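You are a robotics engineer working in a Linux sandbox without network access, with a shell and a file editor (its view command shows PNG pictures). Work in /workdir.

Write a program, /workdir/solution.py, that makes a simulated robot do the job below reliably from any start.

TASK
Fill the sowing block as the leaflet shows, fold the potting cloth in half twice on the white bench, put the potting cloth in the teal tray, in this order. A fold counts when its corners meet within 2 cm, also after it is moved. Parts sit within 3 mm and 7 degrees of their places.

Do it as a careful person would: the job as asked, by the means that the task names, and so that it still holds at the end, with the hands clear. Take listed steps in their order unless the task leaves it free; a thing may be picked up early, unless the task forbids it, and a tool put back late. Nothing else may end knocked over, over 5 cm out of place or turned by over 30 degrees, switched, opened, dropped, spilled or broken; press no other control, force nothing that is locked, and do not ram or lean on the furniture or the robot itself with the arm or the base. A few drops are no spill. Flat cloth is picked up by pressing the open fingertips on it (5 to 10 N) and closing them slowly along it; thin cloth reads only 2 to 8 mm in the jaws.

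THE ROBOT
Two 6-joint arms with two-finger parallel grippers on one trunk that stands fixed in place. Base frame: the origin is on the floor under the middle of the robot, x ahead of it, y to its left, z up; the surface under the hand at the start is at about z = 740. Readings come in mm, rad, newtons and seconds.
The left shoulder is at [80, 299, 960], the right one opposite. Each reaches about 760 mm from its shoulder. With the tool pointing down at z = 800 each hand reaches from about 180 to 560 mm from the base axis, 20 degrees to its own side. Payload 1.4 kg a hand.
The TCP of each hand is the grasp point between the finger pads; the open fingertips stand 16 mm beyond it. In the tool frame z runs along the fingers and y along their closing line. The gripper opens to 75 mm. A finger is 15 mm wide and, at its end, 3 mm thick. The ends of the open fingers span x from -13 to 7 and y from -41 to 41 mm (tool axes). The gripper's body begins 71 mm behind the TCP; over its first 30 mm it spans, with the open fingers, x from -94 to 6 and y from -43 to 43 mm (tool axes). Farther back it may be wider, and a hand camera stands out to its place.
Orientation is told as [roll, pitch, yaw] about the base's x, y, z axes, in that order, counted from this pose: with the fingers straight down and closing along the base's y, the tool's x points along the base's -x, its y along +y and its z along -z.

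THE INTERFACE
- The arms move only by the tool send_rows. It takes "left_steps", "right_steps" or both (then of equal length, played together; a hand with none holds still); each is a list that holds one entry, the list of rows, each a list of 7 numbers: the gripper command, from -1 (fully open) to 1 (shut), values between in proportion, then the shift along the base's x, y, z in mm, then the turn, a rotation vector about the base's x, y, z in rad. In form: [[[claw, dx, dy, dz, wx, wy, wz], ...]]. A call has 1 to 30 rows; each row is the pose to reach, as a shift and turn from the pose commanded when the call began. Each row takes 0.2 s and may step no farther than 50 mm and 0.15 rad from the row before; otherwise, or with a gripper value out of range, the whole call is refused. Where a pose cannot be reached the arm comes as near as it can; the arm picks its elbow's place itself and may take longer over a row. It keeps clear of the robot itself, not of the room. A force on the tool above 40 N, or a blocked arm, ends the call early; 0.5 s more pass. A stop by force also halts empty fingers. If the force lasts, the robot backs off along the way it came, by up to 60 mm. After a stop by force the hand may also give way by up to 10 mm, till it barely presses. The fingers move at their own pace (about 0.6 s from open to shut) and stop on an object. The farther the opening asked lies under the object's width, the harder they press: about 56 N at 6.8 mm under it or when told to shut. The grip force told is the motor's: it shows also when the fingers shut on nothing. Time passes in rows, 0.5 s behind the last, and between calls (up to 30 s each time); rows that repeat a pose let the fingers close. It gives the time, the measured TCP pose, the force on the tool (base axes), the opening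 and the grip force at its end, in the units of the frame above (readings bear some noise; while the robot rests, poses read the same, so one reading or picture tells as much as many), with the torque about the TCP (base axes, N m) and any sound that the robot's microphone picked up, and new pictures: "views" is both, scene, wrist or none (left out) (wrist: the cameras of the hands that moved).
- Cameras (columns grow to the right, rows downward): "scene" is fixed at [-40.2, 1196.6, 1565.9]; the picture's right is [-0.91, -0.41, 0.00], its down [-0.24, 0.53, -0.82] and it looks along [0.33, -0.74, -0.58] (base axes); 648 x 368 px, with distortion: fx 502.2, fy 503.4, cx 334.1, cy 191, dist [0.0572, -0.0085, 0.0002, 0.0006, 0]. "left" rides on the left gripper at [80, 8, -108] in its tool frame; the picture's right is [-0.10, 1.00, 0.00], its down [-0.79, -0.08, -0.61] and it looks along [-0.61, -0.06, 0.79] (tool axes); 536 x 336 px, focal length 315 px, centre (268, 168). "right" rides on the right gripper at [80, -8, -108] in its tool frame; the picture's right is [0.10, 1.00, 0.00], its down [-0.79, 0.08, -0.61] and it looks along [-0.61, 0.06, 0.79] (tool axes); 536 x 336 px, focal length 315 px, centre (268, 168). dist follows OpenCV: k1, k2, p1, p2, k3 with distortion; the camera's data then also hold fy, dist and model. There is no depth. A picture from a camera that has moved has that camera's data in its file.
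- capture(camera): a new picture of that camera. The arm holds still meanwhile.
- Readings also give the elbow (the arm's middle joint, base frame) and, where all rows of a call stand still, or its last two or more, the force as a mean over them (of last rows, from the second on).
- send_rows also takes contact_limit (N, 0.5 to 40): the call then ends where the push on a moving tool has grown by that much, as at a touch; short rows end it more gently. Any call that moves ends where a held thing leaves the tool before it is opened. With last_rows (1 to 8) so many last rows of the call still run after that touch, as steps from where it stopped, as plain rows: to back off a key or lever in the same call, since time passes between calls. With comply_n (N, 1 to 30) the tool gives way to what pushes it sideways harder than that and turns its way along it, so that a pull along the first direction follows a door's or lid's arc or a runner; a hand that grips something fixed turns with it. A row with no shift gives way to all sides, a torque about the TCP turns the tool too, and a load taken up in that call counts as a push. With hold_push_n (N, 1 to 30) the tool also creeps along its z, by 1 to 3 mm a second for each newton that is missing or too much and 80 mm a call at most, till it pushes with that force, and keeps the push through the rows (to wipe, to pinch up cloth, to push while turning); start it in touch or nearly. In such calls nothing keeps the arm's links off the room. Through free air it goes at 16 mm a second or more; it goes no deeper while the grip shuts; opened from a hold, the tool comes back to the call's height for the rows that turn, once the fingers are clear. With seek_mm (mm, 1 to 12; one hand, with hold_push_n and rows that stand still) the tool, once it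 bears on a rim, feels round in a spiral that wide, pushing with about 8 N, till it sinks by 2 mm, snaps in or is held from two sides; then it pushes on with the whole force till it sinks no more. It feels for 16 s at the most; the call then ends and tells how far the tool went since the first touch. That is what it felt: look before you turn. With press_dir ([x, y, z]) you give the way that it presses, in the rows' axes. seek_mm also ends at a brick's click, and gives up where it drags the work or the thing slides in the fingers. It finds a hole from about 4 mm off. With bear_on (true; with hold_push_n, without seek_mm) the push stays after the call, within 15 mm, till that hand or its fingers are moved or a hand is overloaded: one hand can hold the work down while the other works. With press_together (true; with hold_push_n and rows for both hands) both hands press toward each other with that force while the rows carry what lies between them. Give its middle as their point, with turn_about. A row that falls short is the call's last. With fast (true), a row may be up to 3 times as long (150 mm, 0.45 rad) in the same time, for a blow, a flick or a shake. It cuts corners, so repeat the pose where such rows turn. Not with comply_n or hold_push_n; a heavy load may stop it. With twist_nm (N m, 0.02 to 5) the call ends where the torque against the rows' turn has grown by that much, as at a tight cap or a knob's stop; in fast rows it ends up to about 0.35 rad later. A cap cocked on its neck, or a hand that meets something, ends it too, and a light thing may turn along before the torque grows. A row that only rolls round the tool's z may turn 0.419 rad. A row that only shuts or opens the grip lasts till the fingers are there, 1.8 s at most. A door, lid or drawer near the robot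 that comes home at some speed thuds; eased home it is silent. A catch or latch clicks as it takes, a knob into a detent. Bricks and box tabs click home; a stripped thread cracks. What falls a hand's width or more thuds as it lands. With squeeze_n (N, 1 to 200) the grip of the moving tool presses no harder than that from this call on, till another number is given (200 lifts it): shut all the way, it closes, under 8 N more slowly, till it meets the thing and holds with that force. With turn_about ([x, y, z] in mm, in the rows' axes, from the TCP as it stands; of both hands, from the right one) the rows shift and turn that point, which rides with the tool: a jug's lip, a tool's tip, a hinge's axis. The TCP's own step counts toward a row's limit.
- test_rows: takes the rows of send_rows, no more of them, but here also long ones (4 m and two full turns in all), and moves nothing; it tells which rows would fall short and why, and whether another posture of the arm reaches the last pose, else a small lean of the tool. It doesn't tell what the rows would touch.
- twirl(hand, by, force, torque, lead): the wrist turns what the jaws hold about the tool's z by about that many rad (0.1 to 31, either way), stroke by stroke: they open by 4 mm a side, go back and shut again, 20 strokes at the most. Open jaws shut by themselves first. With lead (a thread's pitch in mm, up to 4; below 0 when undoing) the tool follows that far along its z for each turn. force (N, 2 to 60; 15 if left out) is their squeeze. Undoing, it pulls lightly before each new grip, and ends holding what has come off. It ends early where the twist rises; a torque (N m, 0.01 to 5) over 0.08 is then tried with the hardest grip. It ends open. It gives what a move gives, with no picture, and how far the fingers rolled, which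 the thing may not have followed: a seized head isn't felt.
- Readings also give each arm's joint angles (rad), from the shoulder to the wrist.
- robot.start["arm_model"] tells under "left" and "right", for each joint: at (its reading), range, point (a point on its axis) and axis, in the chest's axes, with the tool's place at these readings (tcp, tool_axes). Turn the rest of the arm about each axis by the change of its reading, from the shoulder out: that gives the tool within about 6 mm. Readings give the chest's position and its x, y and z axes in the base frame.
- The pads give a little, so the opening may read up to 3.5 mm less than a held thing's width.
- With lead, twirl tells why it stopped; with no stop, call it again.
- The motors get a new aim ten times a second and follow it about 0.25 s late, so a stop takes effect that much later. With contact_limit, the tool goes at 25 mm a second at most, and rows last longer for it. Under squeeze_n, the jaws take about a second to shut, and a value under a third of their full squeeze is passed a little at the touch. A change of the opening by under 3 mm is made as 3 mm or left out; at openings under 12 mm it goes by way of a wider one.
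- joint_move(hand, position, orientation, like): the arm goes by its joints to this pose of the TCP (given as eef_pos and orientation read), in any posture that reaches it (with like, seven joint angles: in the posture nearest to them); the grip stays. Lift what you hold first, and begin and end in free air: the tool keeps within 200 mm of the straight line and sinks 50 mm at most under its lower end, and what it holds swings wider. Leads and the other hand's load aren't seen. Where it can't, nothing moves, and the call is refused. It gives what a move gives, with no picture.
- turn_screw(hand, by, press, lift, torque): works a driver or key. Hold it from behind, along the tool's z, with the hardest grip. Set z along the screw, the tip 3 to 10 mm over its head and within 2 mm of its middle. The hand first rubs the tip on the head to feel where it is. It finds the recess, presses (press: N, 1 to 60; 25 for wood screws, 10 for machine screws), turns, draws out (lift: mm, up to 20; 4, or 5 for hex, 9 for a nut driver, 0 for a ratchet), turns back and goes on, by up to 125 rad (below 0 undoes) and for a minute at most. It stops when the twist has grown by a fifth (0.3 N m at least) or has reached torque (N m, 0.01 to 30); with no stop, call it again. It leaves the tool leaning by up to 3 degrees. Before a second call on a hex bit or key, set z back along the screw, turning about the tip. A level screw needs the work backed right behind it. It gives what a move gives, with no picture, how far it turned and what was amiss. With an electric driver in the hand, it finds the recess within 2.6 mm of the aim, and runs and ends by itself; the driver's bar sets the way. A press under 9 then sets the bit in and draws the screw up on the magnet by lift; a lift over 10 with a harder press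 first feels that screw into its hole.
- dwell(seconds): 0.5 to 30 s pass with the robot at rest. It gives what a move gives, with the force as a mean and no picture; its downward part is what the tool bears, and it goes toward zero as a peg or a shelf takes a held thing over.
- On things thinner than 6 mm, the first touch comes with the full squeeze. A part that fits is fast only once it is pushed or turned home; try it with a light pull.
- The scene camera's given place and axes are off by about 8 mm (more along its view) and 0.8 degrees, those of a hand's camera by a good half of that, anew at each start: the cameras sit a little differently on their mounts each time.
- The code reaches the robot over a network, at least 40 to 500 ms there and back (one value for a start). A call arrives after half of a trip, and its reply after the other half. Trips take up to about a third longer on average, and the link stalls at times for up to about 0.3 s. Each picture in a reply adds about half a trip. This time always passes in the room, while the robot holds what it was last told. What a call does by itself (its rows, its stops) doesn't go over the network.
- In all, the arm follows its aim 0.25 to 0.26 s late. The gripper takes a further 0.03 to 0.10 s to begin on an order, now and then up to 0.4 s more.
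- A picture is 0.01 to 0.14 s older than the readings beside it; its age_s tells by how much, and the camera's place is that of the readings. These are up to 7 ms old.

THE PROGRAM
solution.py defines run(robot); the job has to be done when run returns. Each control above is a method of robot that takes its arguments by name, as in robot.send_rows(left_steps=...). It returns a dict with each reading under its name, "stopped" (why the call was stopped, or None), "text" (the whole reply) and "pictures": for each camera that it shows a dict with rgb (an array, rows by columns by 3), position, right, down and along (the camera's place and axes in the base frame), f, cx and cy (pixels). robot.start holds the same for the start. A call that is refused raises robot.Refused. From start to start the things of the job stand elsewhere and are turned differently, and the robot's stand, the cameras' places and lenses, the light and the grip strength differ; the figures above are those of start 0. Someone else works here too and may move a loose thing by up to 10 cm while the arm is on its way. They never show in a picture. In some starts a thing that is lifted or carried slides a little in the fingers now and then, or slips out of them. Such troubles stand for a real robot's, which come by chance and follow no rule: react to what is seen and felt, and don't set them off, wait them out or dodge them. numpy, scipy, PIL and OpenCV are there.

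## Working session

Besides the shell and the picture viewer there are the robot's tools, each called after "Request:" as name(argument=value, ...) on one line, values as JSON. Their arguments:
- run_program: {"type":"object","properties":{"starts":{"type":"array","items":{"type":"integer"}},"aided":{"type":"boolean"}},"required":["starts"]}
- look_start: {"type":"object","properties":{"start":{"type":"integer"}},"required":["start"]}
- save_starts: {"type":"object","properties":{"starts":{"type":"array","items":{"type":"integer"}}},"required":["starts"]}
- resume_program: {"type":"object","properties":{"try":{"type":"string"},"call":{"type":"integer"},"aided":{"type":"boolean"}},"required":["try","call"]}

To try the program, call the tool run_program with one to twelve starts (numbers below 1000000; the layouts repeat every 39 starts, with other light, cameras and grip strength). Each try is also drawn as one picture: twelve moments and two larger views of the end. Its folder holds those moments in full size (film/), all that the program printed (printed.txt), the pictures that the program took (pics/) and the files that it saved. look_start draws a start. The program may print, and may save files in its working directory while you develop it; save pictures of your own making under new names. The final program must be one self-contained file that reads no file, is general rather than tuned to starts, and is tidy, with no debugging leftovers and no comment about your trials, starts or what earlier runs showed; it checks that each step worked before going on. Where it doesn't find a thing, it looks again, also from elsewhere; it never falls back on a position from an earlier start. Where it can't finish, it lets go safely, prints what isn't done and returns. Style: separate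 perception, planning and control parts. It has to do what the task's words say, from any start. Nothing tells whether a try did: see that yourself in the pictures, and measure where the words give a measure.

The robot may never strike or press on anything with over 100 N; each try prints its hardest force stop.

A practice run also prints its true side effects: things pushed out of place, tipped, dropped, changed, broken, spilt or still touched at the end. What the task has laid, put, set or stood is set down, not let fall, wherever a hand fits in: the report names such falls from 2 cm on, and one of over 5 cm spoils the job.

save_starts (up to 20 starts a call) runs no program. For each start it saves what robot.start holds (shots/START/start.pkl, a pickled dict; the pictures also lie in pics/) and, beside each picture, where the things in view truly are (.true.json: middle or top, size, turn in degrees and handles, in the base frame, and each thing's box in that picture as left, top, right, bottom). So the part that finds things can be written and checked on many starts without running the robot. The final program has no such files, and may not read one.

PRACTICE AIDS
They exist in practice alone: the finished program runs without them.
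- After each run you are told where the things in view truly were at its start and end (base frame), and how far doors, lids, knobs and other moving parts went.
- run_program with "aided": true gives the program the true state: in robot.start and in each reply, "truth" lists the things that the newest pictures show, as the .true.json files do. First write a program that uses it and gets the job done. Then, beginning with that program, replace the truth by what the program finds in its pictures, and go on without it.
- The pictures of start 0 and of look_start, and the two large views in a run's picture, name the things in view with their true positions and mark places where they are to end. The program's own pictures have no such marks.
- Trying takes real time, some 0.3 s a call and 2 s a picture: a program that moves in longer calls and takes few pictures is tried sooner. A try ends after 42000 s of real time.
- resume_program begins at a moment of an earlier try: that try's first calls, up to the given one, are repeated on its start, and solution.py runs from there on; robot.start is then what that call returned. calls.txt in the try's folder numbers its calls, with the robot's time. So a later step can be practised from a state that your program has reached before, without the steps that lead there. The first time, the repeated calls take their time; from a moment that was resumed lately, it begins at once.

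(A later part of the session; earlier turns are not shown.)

Request:
run_program(starts=[1012,1013,1014,1015,1016,1017,1018,1019,1020,1021,1022,1023])

```text
start 1012: the program ran to its end; ended at 1242 s after 620 calls; force stops 0; side effects: none; picture: runs/136_start1012/film.png
truly, at the start (base frame, mm): sowing block middle [576.0, 251.0, 754.0], turned -100.0 degrees; red seed tube middle [450.0, 265.0, 769.0], turned 115.0 degrees; yellow seed tube middle [321.0, 118.0, 769.0], turned -106.0 degrees; blue seed tube middle [338.0, 189.0, 769.0], turned -131.0 degrees; green seed tube middle [401.0, 112.0, 769.0], turned 33.0 degrees; purple seed tube middle [263.0, 215.0, 769.0], turned -99.0 degrees; soil tamper middle [563.0, 439.0, 775.0], turned 41.0 degrees; dust blower middle [442.0, 178.0, 782.0], turned 168.0 degrees; leaf brush middle [391.0, 241.0, 781.0], turned 97.0 degrees; dropper bottle middle [444.0, 347.0, 780.0], turned -24.0 degrees; seedling dibber middle [355.0, 326.0, 784.0], turned 140.0 degrees; potting cloth middle [446.0, -93.0, 741.0], its own corners [[258.0, 62.0, 742.0], [282.0, -261.0, 741.0], [625.0, -242.0, 741.0], [601.0, 81.0, 741.0]], 100% lying open; white bench top [548.0, -50.0, 740.0], turned -90.0 degrees; teal tray top [513.0, -425.0, 744.0], turned -58.0 degrees
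truly, at the end (base frame, mm): sowing block middle [576.0, 251.0, 754.0], turned -100.0 degrees; soil tamper middle [565.0, 358.0, 785.0], turned 52.0 degrees; dust blower middle [556.0, 306.0, 792.0], turned -174.0 degrees; leaf brush middle [546.0, 256.0, 791.0], turned 171.0 degrees; potting cloth middle [519.0, -427.0, 749.0], its own corners [[408.0, -403.0, 756.0], [415.0, -404.0, 745.0], [412.0, -399.0, 747.0], [411.0, -393.0, 749.0]], 27% lying open; teal tray top [513.0, -425.0, 744.0], turned -58.0 degrees; teal tray middle [513.0, -425.0, 752.0], turned -58.0 degrees
Done: the block is filled, and the cloth lies in the tray, folded twice.

start 1013: the program ran to its end; ended at 1163 s after 632 calls; force stops 0; side effects: none; picture: runs/136_start1013/film.png
truly, at the start (base frame, mm): sowing block middle [637.0, 417.0, 754.0], turned -99.0 degrees; red seed tube middle [459.0, 276.0, 769.0], turned -59.0 degrees; yellow seed tube middle [335.0, 236.0, 769.0], turned -31.0 degrees; blue seed tube middle [480.0, 399.0, 769.0], turned 23.0 degrees; green seed tube middle [419.0, 175.0, 769.0], turned 8.0 degrees; purple seed tube middle [473.0, 458.0, 769.0], turned 39.0 degrees; soil tamper middle [399.0, 267.0, 775.0], turned -106.0 degrees; dust blower middle [390.0, 547.0, 782.0], turned -163.0 degrees; leaf brush middle [562.0, 173.0, 781.0], turned -5.0 degrees; dropper bottle middle [334.0, 450.0, 780.0], turned 123.0 degrees; seedling dibber middle [323.0, 158.0, 784.0], turned -140.0 degrees; potting cloth middle [488.0, -31.0, 741.0], its own corners [[305.0, 130.0, 742.0], [319.0, -194.0, 741.0], [662.0, -185.0, 741.0], [648.0, 139.0, 741.0]], 100% lying open; white bench top [598.0, 0.0, 740.0], turned -90.0 degrees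; teal tray top [565.0, -406.0, 744.0], turned -94.0 degrees; black point tile middle [301.0, 906.0, 766.0], turned -90.0 degrees
truly, at the end (base frame, mm): sowing block middle [637.0, 417.0, 754.0], turned -99.0 degrees; red seed tube middle [682.0, 513.0, 779.0], turned 13.0 degrees; yellow seed tube middle [675.0, 463.0, 779.0], turned 7.0 degrees; blue seed tube middle [667.0, 413.0, 779.0], turned 21.0 degrees; soil tamper middle [624.0, 523.0, 785.0], turned -100.0 degrees; dust blower middle [615.0, 472.0, 792.0], turned 178.0 degrees; leaf brush middle [607.0, 422.0, 791.0], turned 74.0 degrees; potting cloth middle [562.0, -408.0, 749.0], its own corners [[479.0, -328.0, 759.0], [489.0, -332.0, 745.0], [488.0, -327.0, 746.0], [487.0, -326.0, 757.0]], 26% lying open; white bench top [598.0, 0.0, 740.0], turned -90.0 degrees; teal tray top [565.0, -406.0, 744.0], turned -94.0 degrees; teal tray middle [565.0, -406.0, 752.0], turned -94.0 degrees; black point tile middle [301.0, 906.0, 766.0], turned -90.0 degrees
Done: the block is filled, and the cloth lies in the tray, folded twice.

start 1014: the program ran to its end; ended at 1383 s after 694 calls; force stops 0; side effects: none; picture: runs/136_start1014/film.png
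truly, at the start (base frame, mm): sowing block middle [530.0, 283.0, 754.0], turned -99.0 degrees; red seed tube middle [191.0, 462.0, 769.0], turned -167.0 degrees; yellow seed tube middle [397.0, 317.0, 769.0], turned -154.0 degrees; blue seed tube middle [355.0, 449.0, 769.0], turned -170.0 degrees; green seed tube middle [283.0, 448.0, 769.0], turned 57.0 degrees; purple seed tube middle [215.0, 168.0, 769.0], turned -139.0 degrees; soil tamper middle [362.0, 390.0, 775.0], turned -76.0 degrees; dust blower middle [307.0, 318.0, 782.0], turned -17.0 degrees; leaf brush middle [243.0, 263.0, 781.0], turned 118.0 degrees; dropper bottle middle [183.0, 348.0, 780.0], turned -24.0 degrees; seedling dibber middle [330.0, 560.0, 784.0], turned -169.0 degrees; potting cloth middle [420.0, -24.0, 741.0], its own corners [[226.0, 123.0, 742.0], [262.0, -198.0, 741.0], [603.0, -166.0, 741.0], [563.0, 148.0, 756.0]], 100% lying open; white bench top [498.0, 0.0, 740.0], turned -90.0 degrees
truly, at the end (base frame, mm): sowing block middle [530.0, 283.0, 754.0], turned -99.0 degrees; dropper bottle middle [494.0, 238.0, 790.0], turned -114.0 degrees; seedling dibber middle [485.0, 187.0, 794.0], turned 132.0 degrees; potting cloth middle [461.0, -375.0, 749.0], its own corners [[351.0, -352.0, 757.0], [357.0, -351.0, 745.0], [354.0, -348.0, 747.0], [359.0, -345.0, 756.0]], 27% lying open; white bench top [498.0, 0.0, 740.0], turned -90.0 degrees; teal tray top [461.0, -373.0, 744.0], turned -58.0 degrees; teal tray middle [461.0, -373.0, 752.0], turned -58.0 degrees
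Done: the block is filled, and the cloth lies in the tray, folded twice.

start 1015: the program ran to its end; ended at 1070 s after 599 calls; force stops 0; side effects: none; picture: runs/136_start1015/film.png
truly, at the start (base frame, mm): sowing block middle [525.0, 223.0, 754.0], turned -90.0 degrees; red seed tube middle [414.0, 220.0, 769.0], turned -65.0 degrees; yellow seed tube middle [254.0, 227.0, 769.0], turned -5.0 degrees; blue seed tube middle [231.0, 294.0, 769.0], turned 167.0 degrees; green seed tube middle [429.0, 382.0, 769.0], turned -169.0 degrees; purple seed tube middle [333.0, 245.0, 769.0], turned -13.0 degrees; soil tamper middle [320.0, 419.0, 775.0], turned 12.0 degrees; dust blower middle [385.0, 316.0, 782.0], turned -13.0 degrees; leaf brush middle [545.0, 436.0, 781.0], turned 126.0 degrees; dropper bottle middle [351.0, 148.0, 780.0], turned 141.0 degrees; seedling dibber middle [301.0, 297.0, 784.0], turned -159.0 degrees; potting cloth middle [402.0, -83.0, 741.0], its own corners [[241.0, 99.0, 742.0], [214.0, -223.0, 741.0], [556.0, -257.0, 741.0], [582.0, 66.0, 741.0]], 100% lying open; white bench top [548.0, -50.0, 740.0], turned -90.0 degrees; sowing leaflet middle [742.0, 192.0, 873.0], turned -95.0 degrees
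truly, at the end (base frame, mm): sowing block middle [525.0, 223.0, 754.0], turned -90.0 degrees; red seed tube middle [556.0, 325.0, 779.0], turned 0.0 degrees; yellow seed tube middle [556.0, 274.0, 779.0], turned 122.0 degrees; blue seed tube middle [556.0, 223.0, 779.0], turned 80.0 degrees; green seed tube middle [556.0, 171.0, 779.0], turned 114.0 degrees; purple seed tube middle [556.0, 120.0, 779.0], turned -11.0 degrees; soil tamper middle [496.0, 325.0, 785.0], turned 21.0 degrees; dust blower middle [496.0, 274.0, 792.0], turned -19.0 degrees; leaf brush middle [495.0, 224.0, 791.0], turned 30.0 degrees; dropper bottle middle [496.0, 171.0, 790.0], turned 82.0 degrees; seedling dibber middle [495.0, 120.0, 794.0], turned -141.0 degrees; potting cloth middle [495.0, -457.0, 749.0], its own corners [[398.0, -401.0, 757.0], [402.0, -404.0, 745.0], [401.0, -401.0, 747.0], [405.0, -397.0, 756.0]], 26% lying open; white bench top [548.0, -50.0, 740.0], turned -90.0 degrees; teal tray top [492.0, -460.0, 744.0], turned -71.0 degrees; teal tray middle [492.0, -460.0, 752.0], turned -71.0 degrees
Done: the block is filled, and the cloth lies in the tray, folded twice.

start 1016: the program ran to its end; ended at 1151 s after 617 calls; force stops 0; side effects: none; picture: runs/136_start1016/film.png
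truly, at the start (base frame, mm): sowing block middle [602.0, 335.0, 754.0], turned -88.0 degrees; red seed tube middle [461.0, 261.0, 769.0], turned 18.0 degrees; yellow seed tube middle [381.0, 247.0, 769.0], turned -112.0 degrees; blue seed tube middle [480.0, 395.0, 769.0], turned -179.0 degrees; green seed tube middle [518.0, 515.0, 769.0], turned -113.0 degrees; purple seed tube middle [424.0, 319.0, 769.0], turned -180.0 degrees; soil tamper middle [424.0, 428.0, 775.0], turned -5.0 degrees; dust blower middle [399.0, 518.0, 782.0], turned 89.0 degrees; leaf brush middle [368.0, 426.0, 781.0], turned -34.0 degrees; dropper bottle middle [464.0, 210.0, 780.0], turned 21.0 degrees; seedling dibber middle [325.0, 114.0, 784.0], turned -52.0 degrees; potting cloth middle [538.0, 19.0, 741.0], its own corners [[355.0, 180.0, 742.0], [369.0, -144.0, 741.0], [712.0, -135.0, 741.0], [698.0, 189.0, 741.0]], 100% lying open; white bench top [648.0, 50.0, 740.0], turned -90.0 degrees; teal tray top [562.0, -343.0, 744.0], turned -69.0 degrees
truly, at the end (base frame, mm): sowing block middle [603.0, 335.0, 754.0], turned -88.0 degrees; red seed tube middle [630.0, 438.0, 779.0], turned 98.0 degrees; yellow seed tube middle [632.0, 386.0, 779.0], turned -103.0 degrees; blue seed tube middle [633.0, 336.0, 779.0], turned 172.0 degrees; green seed tube middle [635.0, 284.0, 779.0], turned -129.0 degrees; purple seed tube middle [637.0, 234.0, 779.0], turned 171.0 degrees; soil tamper middle [569.0, 437.0, 785.0], turned 10.0 degrees; dust blower middle [570.0, 384.0, 792.0], turned 66.0 degrees; leaf brush middle [573.0, 334.0, 791.0], turned 17.0 degrees; dropper bottle middle [575.0, 282.0, 790.0], turned -38.0 degrees; seedling dibber middle [575.0, 232.0, 794.0],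 turned -24.0 degrees; potting cloth middle [563.0, -345.0, 749.0], its own corners [[462.0, -296.0, 759.0], [469.0, -299.0, 745.0], [466.0, -295.0, 747.0], [466.0, -293.0, 757.0]], 27% lying open; teal tray top [562.0, -343.0, 744.0], turned -69.0 degrees; teal tray middle [562.0, -343.0, 752.0], turned -69.0 degrees
Done: the block is filled, and the cloth lies in the tray, folded twice.

start 1017: the program ran to its end; ended at 1139 s after 688 calls; force stops 0; side effects: none; picture: runs/136_start1017/film.png
truly, at the start (base frame, mm): sowing block middle [620.0, 237.0, 754.0], turned -78.0 degrees; red seed tube middle [362.0, 106.0, 769.0], turned 5.0 degrees; yellow seed tube middle [404.0, 225.0, 769.0], turned 6.0 degrees; blue seed tube middle [446.0, 348.0, 769.0], turned -156.0 degrees; green seed tube middle [444.0, 278.0, 769.0], turned -95.0 degrees; purple seed tube middle [445.0, 454.0, 769.0], turned -73.0 degrees; soil tamper middle [346.0, 217.0, 775.0], turned -75.0 degrees; dust blower middle [454.0, 172.0, 782.0], turned -94.0 degrees; leaf brush middle [466.0, 86.0, 781.0], turned 8.0 degrees; dropper bottle middle [316.0, 311.0, 780.0], turned -7.0 degrees; seedling dibber middle [342.0, 430.0, 784.0], turned 23.0 degrees; potting cloth middle [522.0, -131.0, 741.0], its own corners [[336.0, 26.0, 742.0], [357.0, -297.0, 741.0], [699.0, -281.0, 741.0], [679.0, 42.0, 741.0]], 100% lying open; white bench top [598.0, -100.0, 740.0], turned -90.0 degrees; teal tray top [581.0, -505.0, 744.0], turned -109.0 degrees
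truly, at the end (base frame, mm): sowing block middle [620.0, 237.0, 754.0], turned -78.0 degrees; red seed tube middle [629.0, 342.0, 779.0], turned 42.0 degrees; yellow seed tube middle [640.0, 293.0, 779.0], turned 27.0 degrees; blue seed tube middle [650.0, 242.0, 779.0], turned -158.0 degrees; green seed tube middle [659.0, 193.0, 779.0], turned -92.0 degrees; purple seed tube middle [671.0, 143.0, 779.0], turned -123.0 degrees; soil tamper middle [570.0, 330.0, 785.0], turned -16.0 degrees; dust blower middle [581.0, 280.0, 792.0], turned -77.0 degrees; leaf brush middle [590.0, 231.0, 791.0], turned -22.0 degrees; dropper bottle middle [601.0, 180.0, 790.0], turned -102.0 degrees; seedling dibber middle [612.0, 131.0, 794.0], turned -28.0 degrees; potting cloth middle [576.0, -501.0, 749.0], its own corners [[521.0, -403.0, 758.0], [523.0, -409.0, 745.0], [522.0, -405.0, 747.0], [529.0, -402.0, 757.0]], 27% lying open; white bench top [598.0, -100.0, 740.0], turned -90.0 degrees; teal tray top [581.0, -505.0, 744.0], turned -109.0 degrees; teal tray middle [581.0, -505.0, 752.0], turned -109.0 degrees
Done: the block is filled, and the cloth lies in the tray, folded twice.

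start 1018: the program ran to its end; ended at 1235 s after 640 calls; force stops 0; side effects: none; picture: runs/136_start1018/film.png
truly, at the start (base frame, mm): sowing block middle [640.0, 317.0, 754.0], turned 103.0 degrees; red seed tube middle [322.0, 334.0, 769.0], turned -155.0 degrees; yellow seed tube middle [511.0, 337.0, 769.0], turned -98.0 degrees; blue seed tube middle [417.0, 260.0, 769.0], turned -171.0 degrees; green seed tube middle [488.0, 155.0, 769.0], turned 128.0 degrees; purple seed tube middle [367.0, 372.0, 769.0], turned -169.0 degrees; soil tamper middle [490.0, 445.0, 775.0], turned -178.0 degrees; dust blower middle [432.0, 391.0, 782.0], turned -17.0 degrees; leaf brush middle [383.0, 324.0, 781.0], turned 15.0 degrees; dropper bottle middle [510.0, 256.0, 780.0], turned -64.0 degrees; seedling dibber middle [381.0, 465.0, 784.0], turned -51.0 degrees; potting cloth middle [552.0, -37.0, 741.0], its own corners [[358.0, 109.0, 742.0], [396.0, -212.0, 741.0], [737.0, -177.0, 741.0], [699.0, 144.0, 741.0]], 100% lying open; white bench top [648.0, 0.0, 740.0], turned -90.0 degrees; teal tray top [618.0, -393.0, 744.0], turned -75.0 degrees
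truly, at the end (base frame, mm): sowing block middle [640.0, 317.0, 754.0], turned 103.0 degrees; red seed tube middle [634.0, 210.0, 779.0], turned 109.0 degrees; yellow seed tube middle [623.0, 260.0, 779.0], turned -117.0 degrees; blue seed tube middle [612.0, 310.0, 779.0], turned -144.0 degrees; green seed tube middle [600.0, 359.0, 779.0], turned 152.0 degrees; purple seed tube middle [589.0, 410.0, 779.0], turned 129.0 degrees; soil tamper middle [690.0, 224.0, 785.0], turned 166.0 degrees; dust blower middle [680.0, 273.0, 792.0], turned -4.0 degrees; leaf brush middle [668.0, 323.0, 791.0], turned 13.0 degrees; dropper bottle middle [659.0, 373.0, 790.0], turned -41.0 degrees; seedling dibber middle [648.0, 423.0, 794.0], turned -66.0 degrees; potting cloth middle [614.0, -386.0, 749.0], its own corners [[518.0, -332.0, 758.0], [521.0, -334.0, 745.0], [519.0, -329.0, 747.0], [525.0, -327.0, 757.0]], 27% lying open; white bench top [648.0, 0.0, 740.0], turned -90.0 degrees; teal tray top [618.0, -393.0, 744.0], turned -75.0 degrees; teal tray middle [618.0, -393.0, 752.0], turned -75.0 degrees
Done: the block is filled, and the cloth lies in the tray, folded twice.

start 1019: the program ran to its end; ended at 1208 s after 643 calls; force stops 0; side effects: none; picture: runs/136_start1019/film.png
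truly, at the start (base frame, mm): sowing block middle [552.0, 247.0, 754.0], turned -92.0 degrees; red seed tube middle [434.0, 128.0, 769.0], turned 61.0 degrees; yellow seed tube middle [655.0, 186.0, 769.0], turned 112.0 degrees; blue seed tube middle [374.0, 401.0, 769.0], turned 175.0 degrees; green seed tube middle [414.0, 239.0, 769.0], turned 2.0 degrees; purple seed tube middle [431.0, 354.0, 769.0], turned 33.0 degrees; soil tamper middle [368.0, 123.0, 775.0], turned 123.0 degrees; dust blower middle [323.0, 227.0, 782.0], turned -148.0 degrees; leaf brush middle [313.0, 383.0, 781.0], turned 122.0 degrees; dropper bottle middle [304.0, 125.0, 780.0], turned -137.0 degrees; seedling dibber middle [524.0, 418.0, 784.0], turned -65.0 degrees; potting cloth middle [533.0, -92.0, 741.0], its own corners [[353.0, 71.0, 742.0], [362.0, -252.0, 741.0], [705.0, -248.0, 741.0], [695.0, 75.0, 741.0]], 100% lying open; white bench top [598.0, -50.0, 740.0], turned -90.0 degrees; teal tray top [561.0, -402.0, 744.0], turned -100.0 degrees
truly, at the end (base frame, mm): sowing block middle [552.0, 247.0, 754.0], turned -92.0 degrees; red seed tube middle [587.0, 348.0, 779.0], turned 121.0 degrees; purple seed tube middle [579.0, 144.0, 779.0], turned 8.0 degrees; soil tamper middle [525.0, 350.0, 785.0], turned 178.0 degrees; dropper bottle middle [521.0, 196.0, 790.0], turned -24.0 degrees; seedling dibber middle [518.0, 147.0, 794.0], turned -139.0 degrees; potting cloth middle [550.0, -404.0, 749.0], its own corners [[476.0, -320.0, 757.0], [480.0, -325.0, 745.0], [478.0, -320.0, 747.0], [482.0, -318.0, 756.0]], 26% lying open; white bench top [598.0, -50.0, 740.0], turned -90.0 degrees; teal tray top [561.0, -402.0, 744.0], turned -100.0 degrees; teal tray middle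 [561.0, -402.0, 752.0], turned -100.0 degrees
Done: the block is filled, and the cloth lies in the tray, folded twice.

start 1020: the program ran to its end; ended at 1176 s after 642 calls; force stops 0; side effects: none; picture: runs/136_start1020/film.png
truly, at the start (base frame, mm): sowing block middle [507.0, 291.0, 754.0], turned 82.0 degrees; red seed tube middle [374.0, 280.0, 769.0], turned -150.0 degrees; yellow seed tube middle [202.0, 419.0, 769.0], turned -90.0 degrees; blue seed tube middle [238.0, 252.0, 769.0], turned 122.0 degrees; green seed tube middle [447.0, 540.0, 769.0], turned 35.0 degrees; purple seed tube middle [292.0, 488.0, 769.0], turned -60.0 degrees; soil tamper middle [458.0, 467.0, 775.0], turned 24.0 degrees; dust blower middle [205.0, 484.0, 782.0], turned 3.0 degrees; leaf brush middle [390.0, 346.0, 781.0], turned -120.0 degrees; dropper bottle middle [319.0, 289.0, 780.0], turned 119.0 degrees; seedling dibber middle [331.0, 183.0, 784.0], turned -120.0 degrees; potting cloth middle [368.0, -44.0, 741.0], its own corners [[191.0, 123.0, 742.0], [193.0, -200.0, 741.0], [536.0, -204.0, 741.0], [534.0, 119.0, 741.0]], 100% lying open; white bench top [498.0, 0.0, 740.0], turned -90.0 degrees; sowing leaflet middle [704.0, 209.0, 873.0], turned -89.0 degrees
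truly, at the end (base frame, mm): sowing block middle [507.0, 291.0, 754.0], turned 82.0 degrees; red seed tube middle [464.0, 193.0, 779.0], turned 158.0 degrees; yellow seed tube middle [471.0, 244.0, 779.0], turned -158.0 degrees; blue seed tube middle [479.0, 294.0, 779.0], turned 156.0 degrees; soil tamper middle [523.0, 185.0, 785.0], turned -43.0 degrees; dust blower middle [530.0, 236.0, 792.0], turned -16.0 degrees; potting cloth middle [464.0, -379.0, 749.0], its own corners [[422.0, -275.0, 758.0], [423.0, -281.0, 745.0], [424.0, -275.0, 747.0], [427.0, -273.0, 754.0]], 27% lying open; white bench top [498.0, 0.0, 740.0], turned -90.0 degrees; teal tray top [467.0, -382.0, 744.0], turned -116.0 degrees; teal tray middle [467.0, -382.0, 752.0], turned -116.0 degrees
Done: the block is filled, and the cloth lies in the tray, folded twice.

start 1021: the program ran to its end; ended at 1210 s after 734 calls; force stops 0; side effects: none; picture: runs/136_start1021/film.png
truly, at the start (base frame, mm): sowing block middle [617.0, 265.0, 754.0], turned -76.0 degrees; red seed tube middle [300.0, 316.0, 769.0], turned 81.0 degrees; yellow seed tube middle [475.0, 266.0, 769.0], turned 94.0 degrees; blue seed tube middle [442.0, 224.0, 769.0], turned -95.0 degrees; green seed tube middle [427.0, 299.0, 769.0], turned 68.0 degrees; purple seed tube middle [488.0, 97.0, 769.0], turned -180.0 degrees; soil tamper middle [314.0, 243.0, 775.0], turned -94.0 degrees; dust blower middle [444.0, 363.0, 782.0], turned 163.0 degrees; leaf brush middle [475.0, 55.0, 782.0], turned 112.0 degrees; dropper bottle middle [449.0, 424.0, 780.0], turned 45.0 degrees; seedling dibber middle [393.0, 209.0, 784.0], turned -109.0 degrees; potting cloth middle [532.0,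 -113.0, 741.0], its own corners [[361.0, 59.0, 742.0], [352.0, -264.0, 741.0], [694.0, -278.0, 741.0], [701.0, 45.0, 741.0]], 100% lying open; white bench top [598.0, -100.0, 740.0], turned -90.0 degrees; teal tray middle [419.0, -476.0, 752.0], turned -95.0 degrees
truly, at the end (base frame, mm): sowing block middle [617.0, 265.0, 754.0], turned -76.0 degrees; red seed tube middle [622.0, 371.0, 779.0], turned 35.0 degrees; yellow seed tube middle [634.0, 322.0, 779.0], turned 102.0 degrees; blue seed tube middle [646.0, 273.0, 779.0], turned -136.0 degrees; green seed tube middle [660.0, 224.0, 779.0], turned 81.0 degrees; purple seed tube middle [672.0, 174.0, 779.0], turned -96.0 degrees; soil tamper middle [565.0, 357.0, 785.0], turned -48.0 degrees; dust blower middle [577.0, 307.0, 792.0], turned -144.0 degrees; potting cloth middle [418.0, -474.0, 749.0], its own corners [[342.0, -395.0, 760.0], [342.0, -399.0, 745.0], [340.0, -394.0, 747.0], [346.0, -392.0, 757.0]], 27% lying open; white bench top [598.0, -100.0, 740.0], turned -90.0 degrees; teal tray top [419.0, -476.0, 744.0], turned -95.0 degrees; teal tray middle [419.0, -476.0, 752.0], turned -95.0 degrees; price rail middle [370.0, 890.0, 753.0], turned -90.0 degrees
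Done: the block is filled, and the cloth lies in the tray, folded twice.

start 1022: the program ran to its end; ended at 1111 s after 629 calls; force stops 0; side effects: none; picture: runs/136_start1022/film.png
truly, at the start (base frame, mm): sowing block middle [572.0, 481.0, 754.0], turned 84.0 degrees; red seed tube middle [485.0, 300.0, 769.0], turned 88.0 degrees; yellow seed tube middle [426.0, 532.0, 769.0], turned 159.0 degrees; blue seed tube middle [401.0, 412.0, 769.0], turned -118.0 degrees; green seed tube middle [307.0, 241.0, 769.0], turned -166.0 degrees; purple seed tube middle [451.0, 342.0, 769.0], turned 86.0 degrees; soil tamper middle [380.0, 591.0, 775.0], turned 0.0 degrees; dust blower middle [526.0, 246.0, 782.0], turned -178.0 degrees; leaf brush middle [453.0, 252.0, 781.0], turned 46.0 degrees; dropper bottle middle [335.0, 298.0, 780.0], turned 165.0 degrees; seedling dibber middle [417.0, 473.0, 784.0], turned 37.0 degrees; potting cloth middle [498.0, -3.0, 741.0], its own corners [[322.0, 165.0, 742.0], [323.0, -159.0, 741.0], [666.0, -164.0, 741.0], [665.0, 160.0, 741.0]], 100% lying open; white bench top [598.0, 50.0, 740.0], turned -90.0 degrees; teal tray top [540.0, -359.0, 744.0], turned -84.0 degrees
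truly, at the end (base frame, mm): sowing block middle [572.0, 481.0, 754.0], turned 84.0 degrees; red seed tube middle [533.0, 382.0, 779.0], turned 18.0 degrees; yellow seed tube middle [536.0, 433.0, 779.0], turned 97.0 degrees; blue seed tube middle [542.0, 483.0, 779.0], turned -95.0 degrees; green seed tube middle [548.0, 535.0, 779.0], turned -146.0 degrees; purple seed tube middle [553.0, 586.0, 779.0], turned 110.0 degrees; soil tamper middle [593.0, 377.0, 785.0], turned 16.0 degrees; dust blower middle [597.0, 427.0, 792.0], turned -157.0 degrees; leaf brush middle [602.0, 477.0, 791.0], turned 111.0 degrees; dropper bottle middle [608.0, 529.0, 790.0], turned -110.0 degrees; seedling dibber middle [611.0, 579.0, 794.0], turned 37.0 degrees; potting cloth middle [541.0, -362.0, 749.0], its own corners [[446.0, -302.0, 757.0], [455.0, -302.0, 745.0], [452.0, -296.0, 747.0], [453.0, -291.0, 753.0]], 27% lying open; white bench top [598.0, 50.0, 740.0], turned -90.0 degrees; teal tray top [540.0, -359.0, 744.0], turned -84.0 degrees; teal tray middle [540.0, -359.0, 752.0], turned -84.0 degrees
Done: the block is filled, and the cloth lies in the tray, folded twice.

start 1023: the program ran to its end; ended at 1016 s after 629 calls; force stops 0; side effects: none; picture: runs/136_start1023/film.png
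truly, at the start (base frame, mm): sowing block middle [547.0, 344.0, 754.0], turned -95.0 degrees; red seed tube middle [270.0, 399.0, 769.0], turned 59.0 degrees; yellow seed tube middle [400.0, 237.0, 769.0], turned -167.0 degrees; blue seed tube middle [370.0, 554.0, 769.0], turned 72.0 degrees; green seed tube middle [442.0, 418.0, 769.0], turned 109.0 degrees; purple seed tube middle [268.0, 345.0, 769.0], turned 173.0 degrees; soil tamper middle [294.0, 558.0, 775.0], turned 22.0 degrees; dust blower middle [334.0, 437.0, 782.0], turned -42.0 degrees; leaf brush middle [276.0, 454.0, 781.0], turned 166.0 degrees; dropper bottle middle [314.0, 255.0, 780.0], turned -116.0 degrees; seedling dibber middle [226.0, 280.0, 784.0], turned 82.0 degrees; potting cloth middle [415.0, 16.0, 741.0], its own corners [[238.0, 183.0, 742.0], [241.0, -141.0, 741.0], [584.0, -144.0, 741.0], [581.0, 180.0, 741.0]], 100% lying open; white bench top [498.0, 50.0, 740.0], turned -90.0 degrees; teal tray top [490.0, -358.0, 744.0], turned -101.0 degrees; sowing leaflet middle [732.0, 350.0, 873.0], turned -90.0 degrees
truly, at the end (base frame, mm): sowing block middle [547.0, 344.0, 754.0], turned -95.0 degrees; red seed tube middle [586.0, 444.0, 779.0], turned 8.0 degrees; yellow seed tube middle [582.0, 393.0, 779.0], turned -117.0 degrees; blue seed tube middle [578.0, 342.0, 779.0], turned 38.0 degrees; soil tamper middle [526.0, 449.0, 785.0], turned 2.0 degrees; dust blower middle [521.0, 398.0, 792.0], turned -47.0 degrees; leaf brush middle [516.0, 346.0, 791.0], turned -144.0 degrees; potting cloth middle [495.0, -351.0, 749.0], its own corners [[408.0, -286.0, 745.0], [438.0, -260.0, 745.0], [425.0, -263.0, 746.0], [435.0, -263.0, 758.0]], 28% lying open; white bench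 top [498.0, 50.0, 740.0], turned -90.0 degrees; teal tray top [490.0, -358.0, 744.0], turned -101.0 degrees; teal tray middle [490.0, -358.0, 752.0], turned -101.0 degrees
Stopped: the corners of the cloth do not meet. Not done: put the cloth in the teal tray.
```

```bash
cd /workdir && cp solution.py dev/final_136.py && rm -rf dev/src_136 && cp -r src dev/src_136 && ls runs/136_start1023 runs/136_start1023/film && ls runs/136_start1023/pics | tail -30 && tail -130 runs/136_start1023/calls.txt | cut -c1-110 | awk 'NR%1==0' | head -60
```

```text
runs/136_start1023:
calls.txt
film
film.png
pics
printed.txt
solution.py

runs/136_start1023/film:
00_0s.png
01_33s.png
02_77s.png
03_122s.png
04_177s.png
05_247s.png
06_342s.png
07_474s.png
08_653s.png
09_768s.png
10_898s.png
11_1016s.png
611_right.json
611_right.png
622_right.json
622_right.png
625_right.json
625_right.png
628_right.json
628_right.png
631_right.json
631_right.png
634_right.json
634_right.png
637_right.json
637_right.png
642_right.json
642_right.png
654_right.json
654_right.png
657_right.json
657_right.png
660_right.json
660_right.png
663_right.json
663_right.png
666_right.json
666_right.png
669_right.json
669_right.png
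674_right.json
674_right.png
500 805.6 s send_rows
501 806.7 s dwell
502 806.8 s capture
503 808.6 s send_rows
504 809.8 s send_rows
505 810.7 s send_rows
506 811.7 s send_rows
507 813.7 s send_rows
508 814.8 s dwell
509 814.9 s capture
510 816.7 s send_rows
511 817.9 s send_rows
512 818.9 s send_rows
513 819.9 s send_rows
514 821.9 s send_rows
515 823.0 s dwell
516 823.1 s capture
517 826.6 s send_rows
518 828.2 s send_rows
519 829.5 s send_rows
520 832.9 s send_rows
521 835.5 s send_rows
522 836.6 s dwell
523 836.6 s capture
524 837.9 s dwell
525 838.0 s capture
526 841.2 s send_rows
527 842.3 s dwell
528 842.4 s capture
529 843.6 s dwell
530 843.7 s capture
531 846.2 s send_rows
532 847.8 s send_rows
533 850.0 s send_rows
534 852.0 s send_rows
535 853.6 s send_rows
536 855.5 s send_rows
537 860.0 s send_rows
538 862.5 s send_rows
539 863.6 s dwell
540 863.7 s capture
541 868.7 s send_rows
542 869.7 s dwell
543 869.8 s capture
544 871.9 s send_rows
545 873.0 s dwell
546 873.1 s capture
547 876.6 s send_rows
548 877.7 s dwell
549 877.8 s capture
550 881.7 s send_rows
551 882.8 s dwell
552 882.9 s capture
553 886.3 s send_rows
554 887.5 s dwell
555 887.6 s capture
556 894.9 s send_rows
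557 896.5 s send_rows
558 897.5 s dwell
559 897.7 s capture
```

```bash
cd /workdir/src && cat 78_fold.py 90_run.py
```

```text
class Folding:
    """Folds the cloth twice and takes it to the tray."""

    HOLDING, STAGGER = 0.7, 15.0

    def __init__(self, workplace):
        self.workplace, self.body, self.watch = workplace, workplace.body, Watch(workplace)
        self.arms, self.rigs = self.body.arms, [arm.rig for arm in self.body.arms]
        self.cloth, self.holders, self.hauls = None, [], 0

    def find(self, outline=None, frame=None):
        """See where the cloth is now, which is expected in a new frame if one is given. A new shape may not have come about."""
        before = (self.cloth.outline, self.cloth.frame if outline or frame is None else frame)
        self.cloth = self.watch.find_cloth(*[(outline, frame)] * bool(outline), before)

    def hover(self, courses, gaps):
        """Bring the hands above the cloth, one after the other, and down to the second pose of their courses."""
        for arm in self.arms:
            if len(courses) > 1 or arm not in courses:
                self.workplace.park(arm)
        for (arm, course), gap in zip(courses.items(), gaps):
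            self.body.travel(arm, arm.rig.joints_for(course[0]), gap)
        if not self.body.follow_all({arm: course[1:2] for arm, course in courses.items()}, 20, rest=1):
            raise Setback("the hands do not get down to the cloth")
        if not self.watch.unmoved(courses, self.cloth):
            raise Setback("the cloth is not where it was")

    def carry(self, courses, step, **options):
        """Move the hands that have gripped the cloth, and check that they still have it."""
        self.holders = list(courses)
        done = self.body.follow_all(courses, step, **options)
        if min(arm.gap for arm in courses) < self.HOLDING:
            raise Setback("the cloth is not in the fingers")
        if not done and not self.body.follow_all({arm: course[-1:] for arm, course in courses.items()}, step / 2, **options):
            raise Setback("the hands are stopped on their way")

    def let_go(self, gap=25.0):
        arms, self.holders = self.holders, []
        self.body.play({arm: arm.wanted[None] for arm in arms}, dict.fromkeys(arms, gap), rest=1, touching=True)
        self.body.follow_all({arm: leaving(arm.goal) for arm in arms}, 12)

    def back_off(self):
        """Lower and let go whatever the hands still have of the cloth, and raise them."""
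        if self.holders:
            drop = min(apply(arm.goal, Hand.TIP * UP)[2] for arm in self.holders) - Tray.RIM - 5
            self.body.follow_all({arm: [shifted(arm.goal, -max(drop, 0) * UP)] for arm in self.holders}, 12, touching=True)
            self.let_go()
        self.body.follow_all({arm: [shifted(arm.goal, max(CARRY_HEIGHT + 15 - arm.goal[2, 3], 0) * UP)] for arm in self.arms}, 15)

    def persist(self, step, complaint):
        """Repeat a step, which is told the number of the attempt, till it tells that it is done."""
        for attempt in range(11):
            try:
                if step(attempt):
                    return
            except Setback as setback:
                say('SETBACK',setback); SHOT('setback')  # DEV
                self.back_off()
                self.find()
        raise Failure(complaint)

    def check_corners(self):
        if self.cloth.stagger > self.STAGGER:
            raise Failure("the corners of the cloth do not meet")

    def slide(self, goal, leeway):
        """Take the cloth toward a place and yaw, as far as an arm can, and see where it has got to."""
        slide, strain = best_slide(self.watch.site, self.rigs, self.cloth, goal, leeway)
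        say('slide',self.rigs.index(slide.rig),round(strain,1),np.round(goal/np.array([1,1,DEG])),np.round(np.delete(slide.values,[3,4])/[1,1,DEG,1,1,DEG,DEG,DEG]))  # DEV
        if strain > 2.5:
            raise Failure("no hand can shift the cloth")
        arm = self.arms[self.rigs.index(slide.rig)]
        ends = slide.tools(slide.values, np.array([0.0, 1.0]))
        tools = slide.tools(slide.values, np.linspace(0, 1, len(poses_between(*ends, 7, 0.06)) + 1))
        self.hover({arm: shifted(tools[0], np.outer([110, 45], UP))}, [Hand.OPEN])
        press = Press.onto(self.body, {arm: tools[0]}, slide.force)
        press.slide(arm, tools)
        press.ease()
        self.back_off()
        self.find(frame=slide.frames(slide.values, np.array([slide.FOLLOWED]))[0])
        SHOT('slid')  # DEV

    def worth_sliding(self, strain, goal, leeway):
        """Whether the cloth should go to a better place, rather than be worked on with this strain."""
        off = goal - place_of(self.cloth.frame)
        return strain > 2.5 or (np.abs([*off[:2], wrap(off[2])]) > leeway).any()

    def draw_clear(self):
        """Slide a cloth that touches the tray a little away from it. If the tray comes along, the hem is caught, and is not forced."""
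        tray, place = self.watch.tray.frame[:3, 3], place_of(self.cloth.frame)
        self.slide(place + 35 * unit((place - tray) * [1, 1, 0]), [8, 8, 4 * DEG])
        self.watch.find_tray()
        if self.watch.touches_tray(self.cloth) and np.linalg.norm(self.watch.tray.frame[:3, 3] - tray) > 8:
            raise Failure("the cloth is caught at the tray")

    def drape(self, drape):
        def courses(stations):
            return dict(zip(self.arms, drape.tools(drape.values, stations)))

        self.hover(courses(drape.STATIONS[:2]), [drape.GAP] * 2)
        Press.onto(self.body, {arm: course[0] for arm, course in courses(drape.STATIONS[2:3]).items()}, drape.FORCE).pinch_up()
        lift = drape.between(2, (12,))
        self.carry(courses(lift[:1]), 8, touching=True, rest=1)
        self.carry(courses(np.r_[lift[1:], drape.between(3, (22,))]), 45)
        self.carry(courses(drape.between(4, (3, 3, 4, 12, 3))), 45)
        self.let_go()

    def fold_once(self):
        def step(attempt):
            drape = Drape(self.watch.site, self.rigs, self.cloth)
            strain = drape.plan()
            say('drape',round(strain,1),np.round(drape.values/np.r_[1,1,[DEG]*11]).astype(int).tolist())  # DEV
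            if attempt < 2 and self.watch.touches_tray(self.cloth):
                self.draw_clear()
            elif strain > 1 + min(0.2 * attempt, 1) or abs(place_of(self.cloth.frame)[2]) > 13 * DEG:
                self.slide(drape.best_place(), [15, 50, 8 * DEG])
            else:
                self.drape(drape)
                self.find(Cloth.STRIP, drape.strip)
                SHOT('fold')  # DEV
            return self.cloth.outline is Cloth.STRIP

        self.cloth = self.watch.survey()
        SHOT('start')  # DEV
        self.persist(step, "the open cloth does not get folded")
        self.check_corners()

    def pinch_end(self, flip):
        """Take hold of the strip's end. A bite that is a little too long draws the upper layer in, so it is measured and mended first."""
        for tries_left in (3, 2, 1, 0):
            press = Press.onto(self.body, {arm: flip.tools(flip.values, hand)[flip.ON] for hand, arm in enumerate(self.arms)}, flip.FORCE)
            miss = np.nan_to_num(self.watch.bite(self.arms[0], flip.near) - flip.BITE)
            say('  bite',round(miss,1))  # DEV
            if abs(miss) < 1.6 - 0.2 * tries_left or not tries_left:
                break
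            press.ease()
            flip.shift_bite(-0.9 * miss)
        SHOT('press')  # DEV
        press.pinch({arm: partial(flip.closing, hand) for hand, arm in enumerate(self.arms)})

    def flip(self, flip):
        def courses(first, last):
            return {arm: flip.tools(flip.values, hand)[first:last + 1] for hand, arm in enumerate(self.arms)}

        self.hover(courses(flip.ABOVE, flip.NEAR), [pinch.gap for pinch in flip.PINCHES])
        self.pinch_end(flip)
        self.carry(courses(flip.RAISED, flip.RAISED), 20, touching=True, rest=1)
        SHOT('pinched')  # DEV
        self.carry(courses(flip.RISING, flip.HANGING), 20, rest=1)
        for station in (flip.OVER, flip.DOWN):
            self.carry(courses(station, station), 12, rest=1)
            flip.plan_end(self.watch.far_end(flip.ends(flip.values)[1]))
            say('end',np.round(place_of(flip.far)/[1,1,DEG],1),np.round(flip.values[[10,11,12,19,20,21]]/DEG)); SHOT('in')  # DEV
        self.carry(courses(flip.DOWN, flip.LAID), 15, rest=1)
        SHOT('laid')  # DEV
        self.holders = []
        self.body.follow_all(courses(flip.OPENED, flip.OPENED), 6, dict.fromkeys(self.arms, flip.OPENING), touching=True, rest=1)
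        self.body.follow_all(courses(flip.STROKED, flip.STROKED), 8, touching=True, rest=1)
        press = Press(self.body, {arm: course[0] for arm, course in courses(flip.PRESSED, flip.PRESSED).items()}, flip.FORCE)
        SHOT('under')  # DEV
        press.ease()
        self.body.follow_all(courses(flip.CLEAR, flip.CLEAR), 15)

    def fold_again(self):
        def step(attempt):
            flip = Flip(self.watch.site, self.rigs, self.cloth)
            strain = flip.plan() if abs(wrap(place_of(self.cloth.frame)[2] - goal[2])) < 20 * DEG else np.inf
            say('flip',round(strain,1),strain<99 and np.round(flip.values/np.r_[1,1,DEG,1,[DEG]*18]).astype(int).tolist())  # DEV
            if strain > 0.8 + 0.15 * attempt and self.worth_sliding(strain, goal, leeway):
                self.slide(goal, leeway)
            else:
                self.flip(flip)
                self.find(Cloth.PACKET, flip.packet)
                SHOT('fold')  # DEV
            return self.cloth.outline is Cloth.PACKET

        goal, leeway = Flip(self.watch.site, self.rigs, self.cloth).best_place(), [12, 12, 5 * DEG]
        self.persist(step, "the cloth does not get folded a second time")
        self.check_corners()

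    def haul(self, haul):
        arm, tools = self.workplace.right, haul.tools(haul.values)
        self.hover({arm: tools[:haul.ON]}, [haul.GAP])
        on, shut = tools[[haul.ON, haul.SHUT]]
        self.body.follow(arm, [shifted(on, 5 * UP)], 10, rest=1)
        self.body.settle(arm, shifted(on, 5 * UP), Hand.TIP * UP, 1.5, 2)
        self.body.follow(arm, [on], 5, touching=True)
        closing = nudged(on, np.outer(np.linspace(0.1, 1, 10), twist_between(on, shut)))
        SHOT('beak')  # DEV
        self.body.play({arm: arm.rig.joints_for(closing)}, {arm: 0.0}, rest=4, touching=True, squeeze_n=5)
        self.holders, self.hauls = [arm], self.hauls + 1
        if self.body.grip(arm, 0.0) < haul.THINNEST:
            raise Setback("the fold is not in the fingers")
        SHOT('gripped')  # DEV
        self.carry({arm: tools[haul.RAISED:haul.OVER]}, 12)
        self.carry({arm: tools[haul.OVER:]}, 12)
        SHOT('in')  # DEV
        self.let_go(haul.OPENING)

    def pat(self):
        arm, pat = self.workplace.right, Pat(self.watch.site, self.rigs[1], self.cloth)
        if pat.plan() < 2:
            tools = pat.tools(pat.values)
            self.hover({arm: tools}, [pat.GAP])
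            Press.onto(self.body, {arm: tools[-1]}, pat.FORCE).ease()
            self.back_off()
        SHOT('patted')  # DEV

    def put_away(self):
        def step(attempt):
            if self.watch.in_tray(self.cloth):
                self.pat()
                return True
            haul = Haul(self.watch.site, self.rigs[1], self.cloth, self.hauls)
            strain = haul.plan()
            say('haul',round(strain,1),np.round(haul.values/np.r_[1,1,DEG,1,[DEG]*5]).astype(int).tolist())  # DEV
            goal, leeway = Haul(self.watch.site, self.rigs[1], self.cloth).best_place(), [20, 20, 6 * DEG]
            if strain > 1 + min(0.25 * attempt, 1) and self.worth_sliding(strain, goal, leeway):
                self.slide(goal, leeway)
            else:
                self.haul(haul)
                self.find(frame=haul.ends(haul.values)[1])
                SHOT('tray')  # DEV
            return False

        self.persist(step, "the cloth does not get into the tray")
        self.check_corners()


def run(robot):
    workplace = Workplace(robot)
    filling, folding = Filling(workplace), Folding(workplace)
    steps = {"fill the sowing block": (filling.run, filling.back_off),
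             "fold the cloth in half": (folding.fold_once, folding.back_off),
             "fold it in half again": (folding.fold_again, folding.back_off),
             "put the cloth in the teal tray": (folding.put_away, folding.back_off)}
    for count, (step, back_off) in enumerate(steps.values()):
        try:
            step()
        except Exception as trouble:
            say('FAILED',traceback.format_exc())  # DEV
            print(f"Stopped: {trouble}. Not done: {'; '.join(list(steps)[count:])}.")
            back_off()
            break
    else:
        print("Done: the block is filled, and the cloth lies in the tray, folded twice.")
    for arm in workplace.body.arms:
        workplace.park(arm)
```

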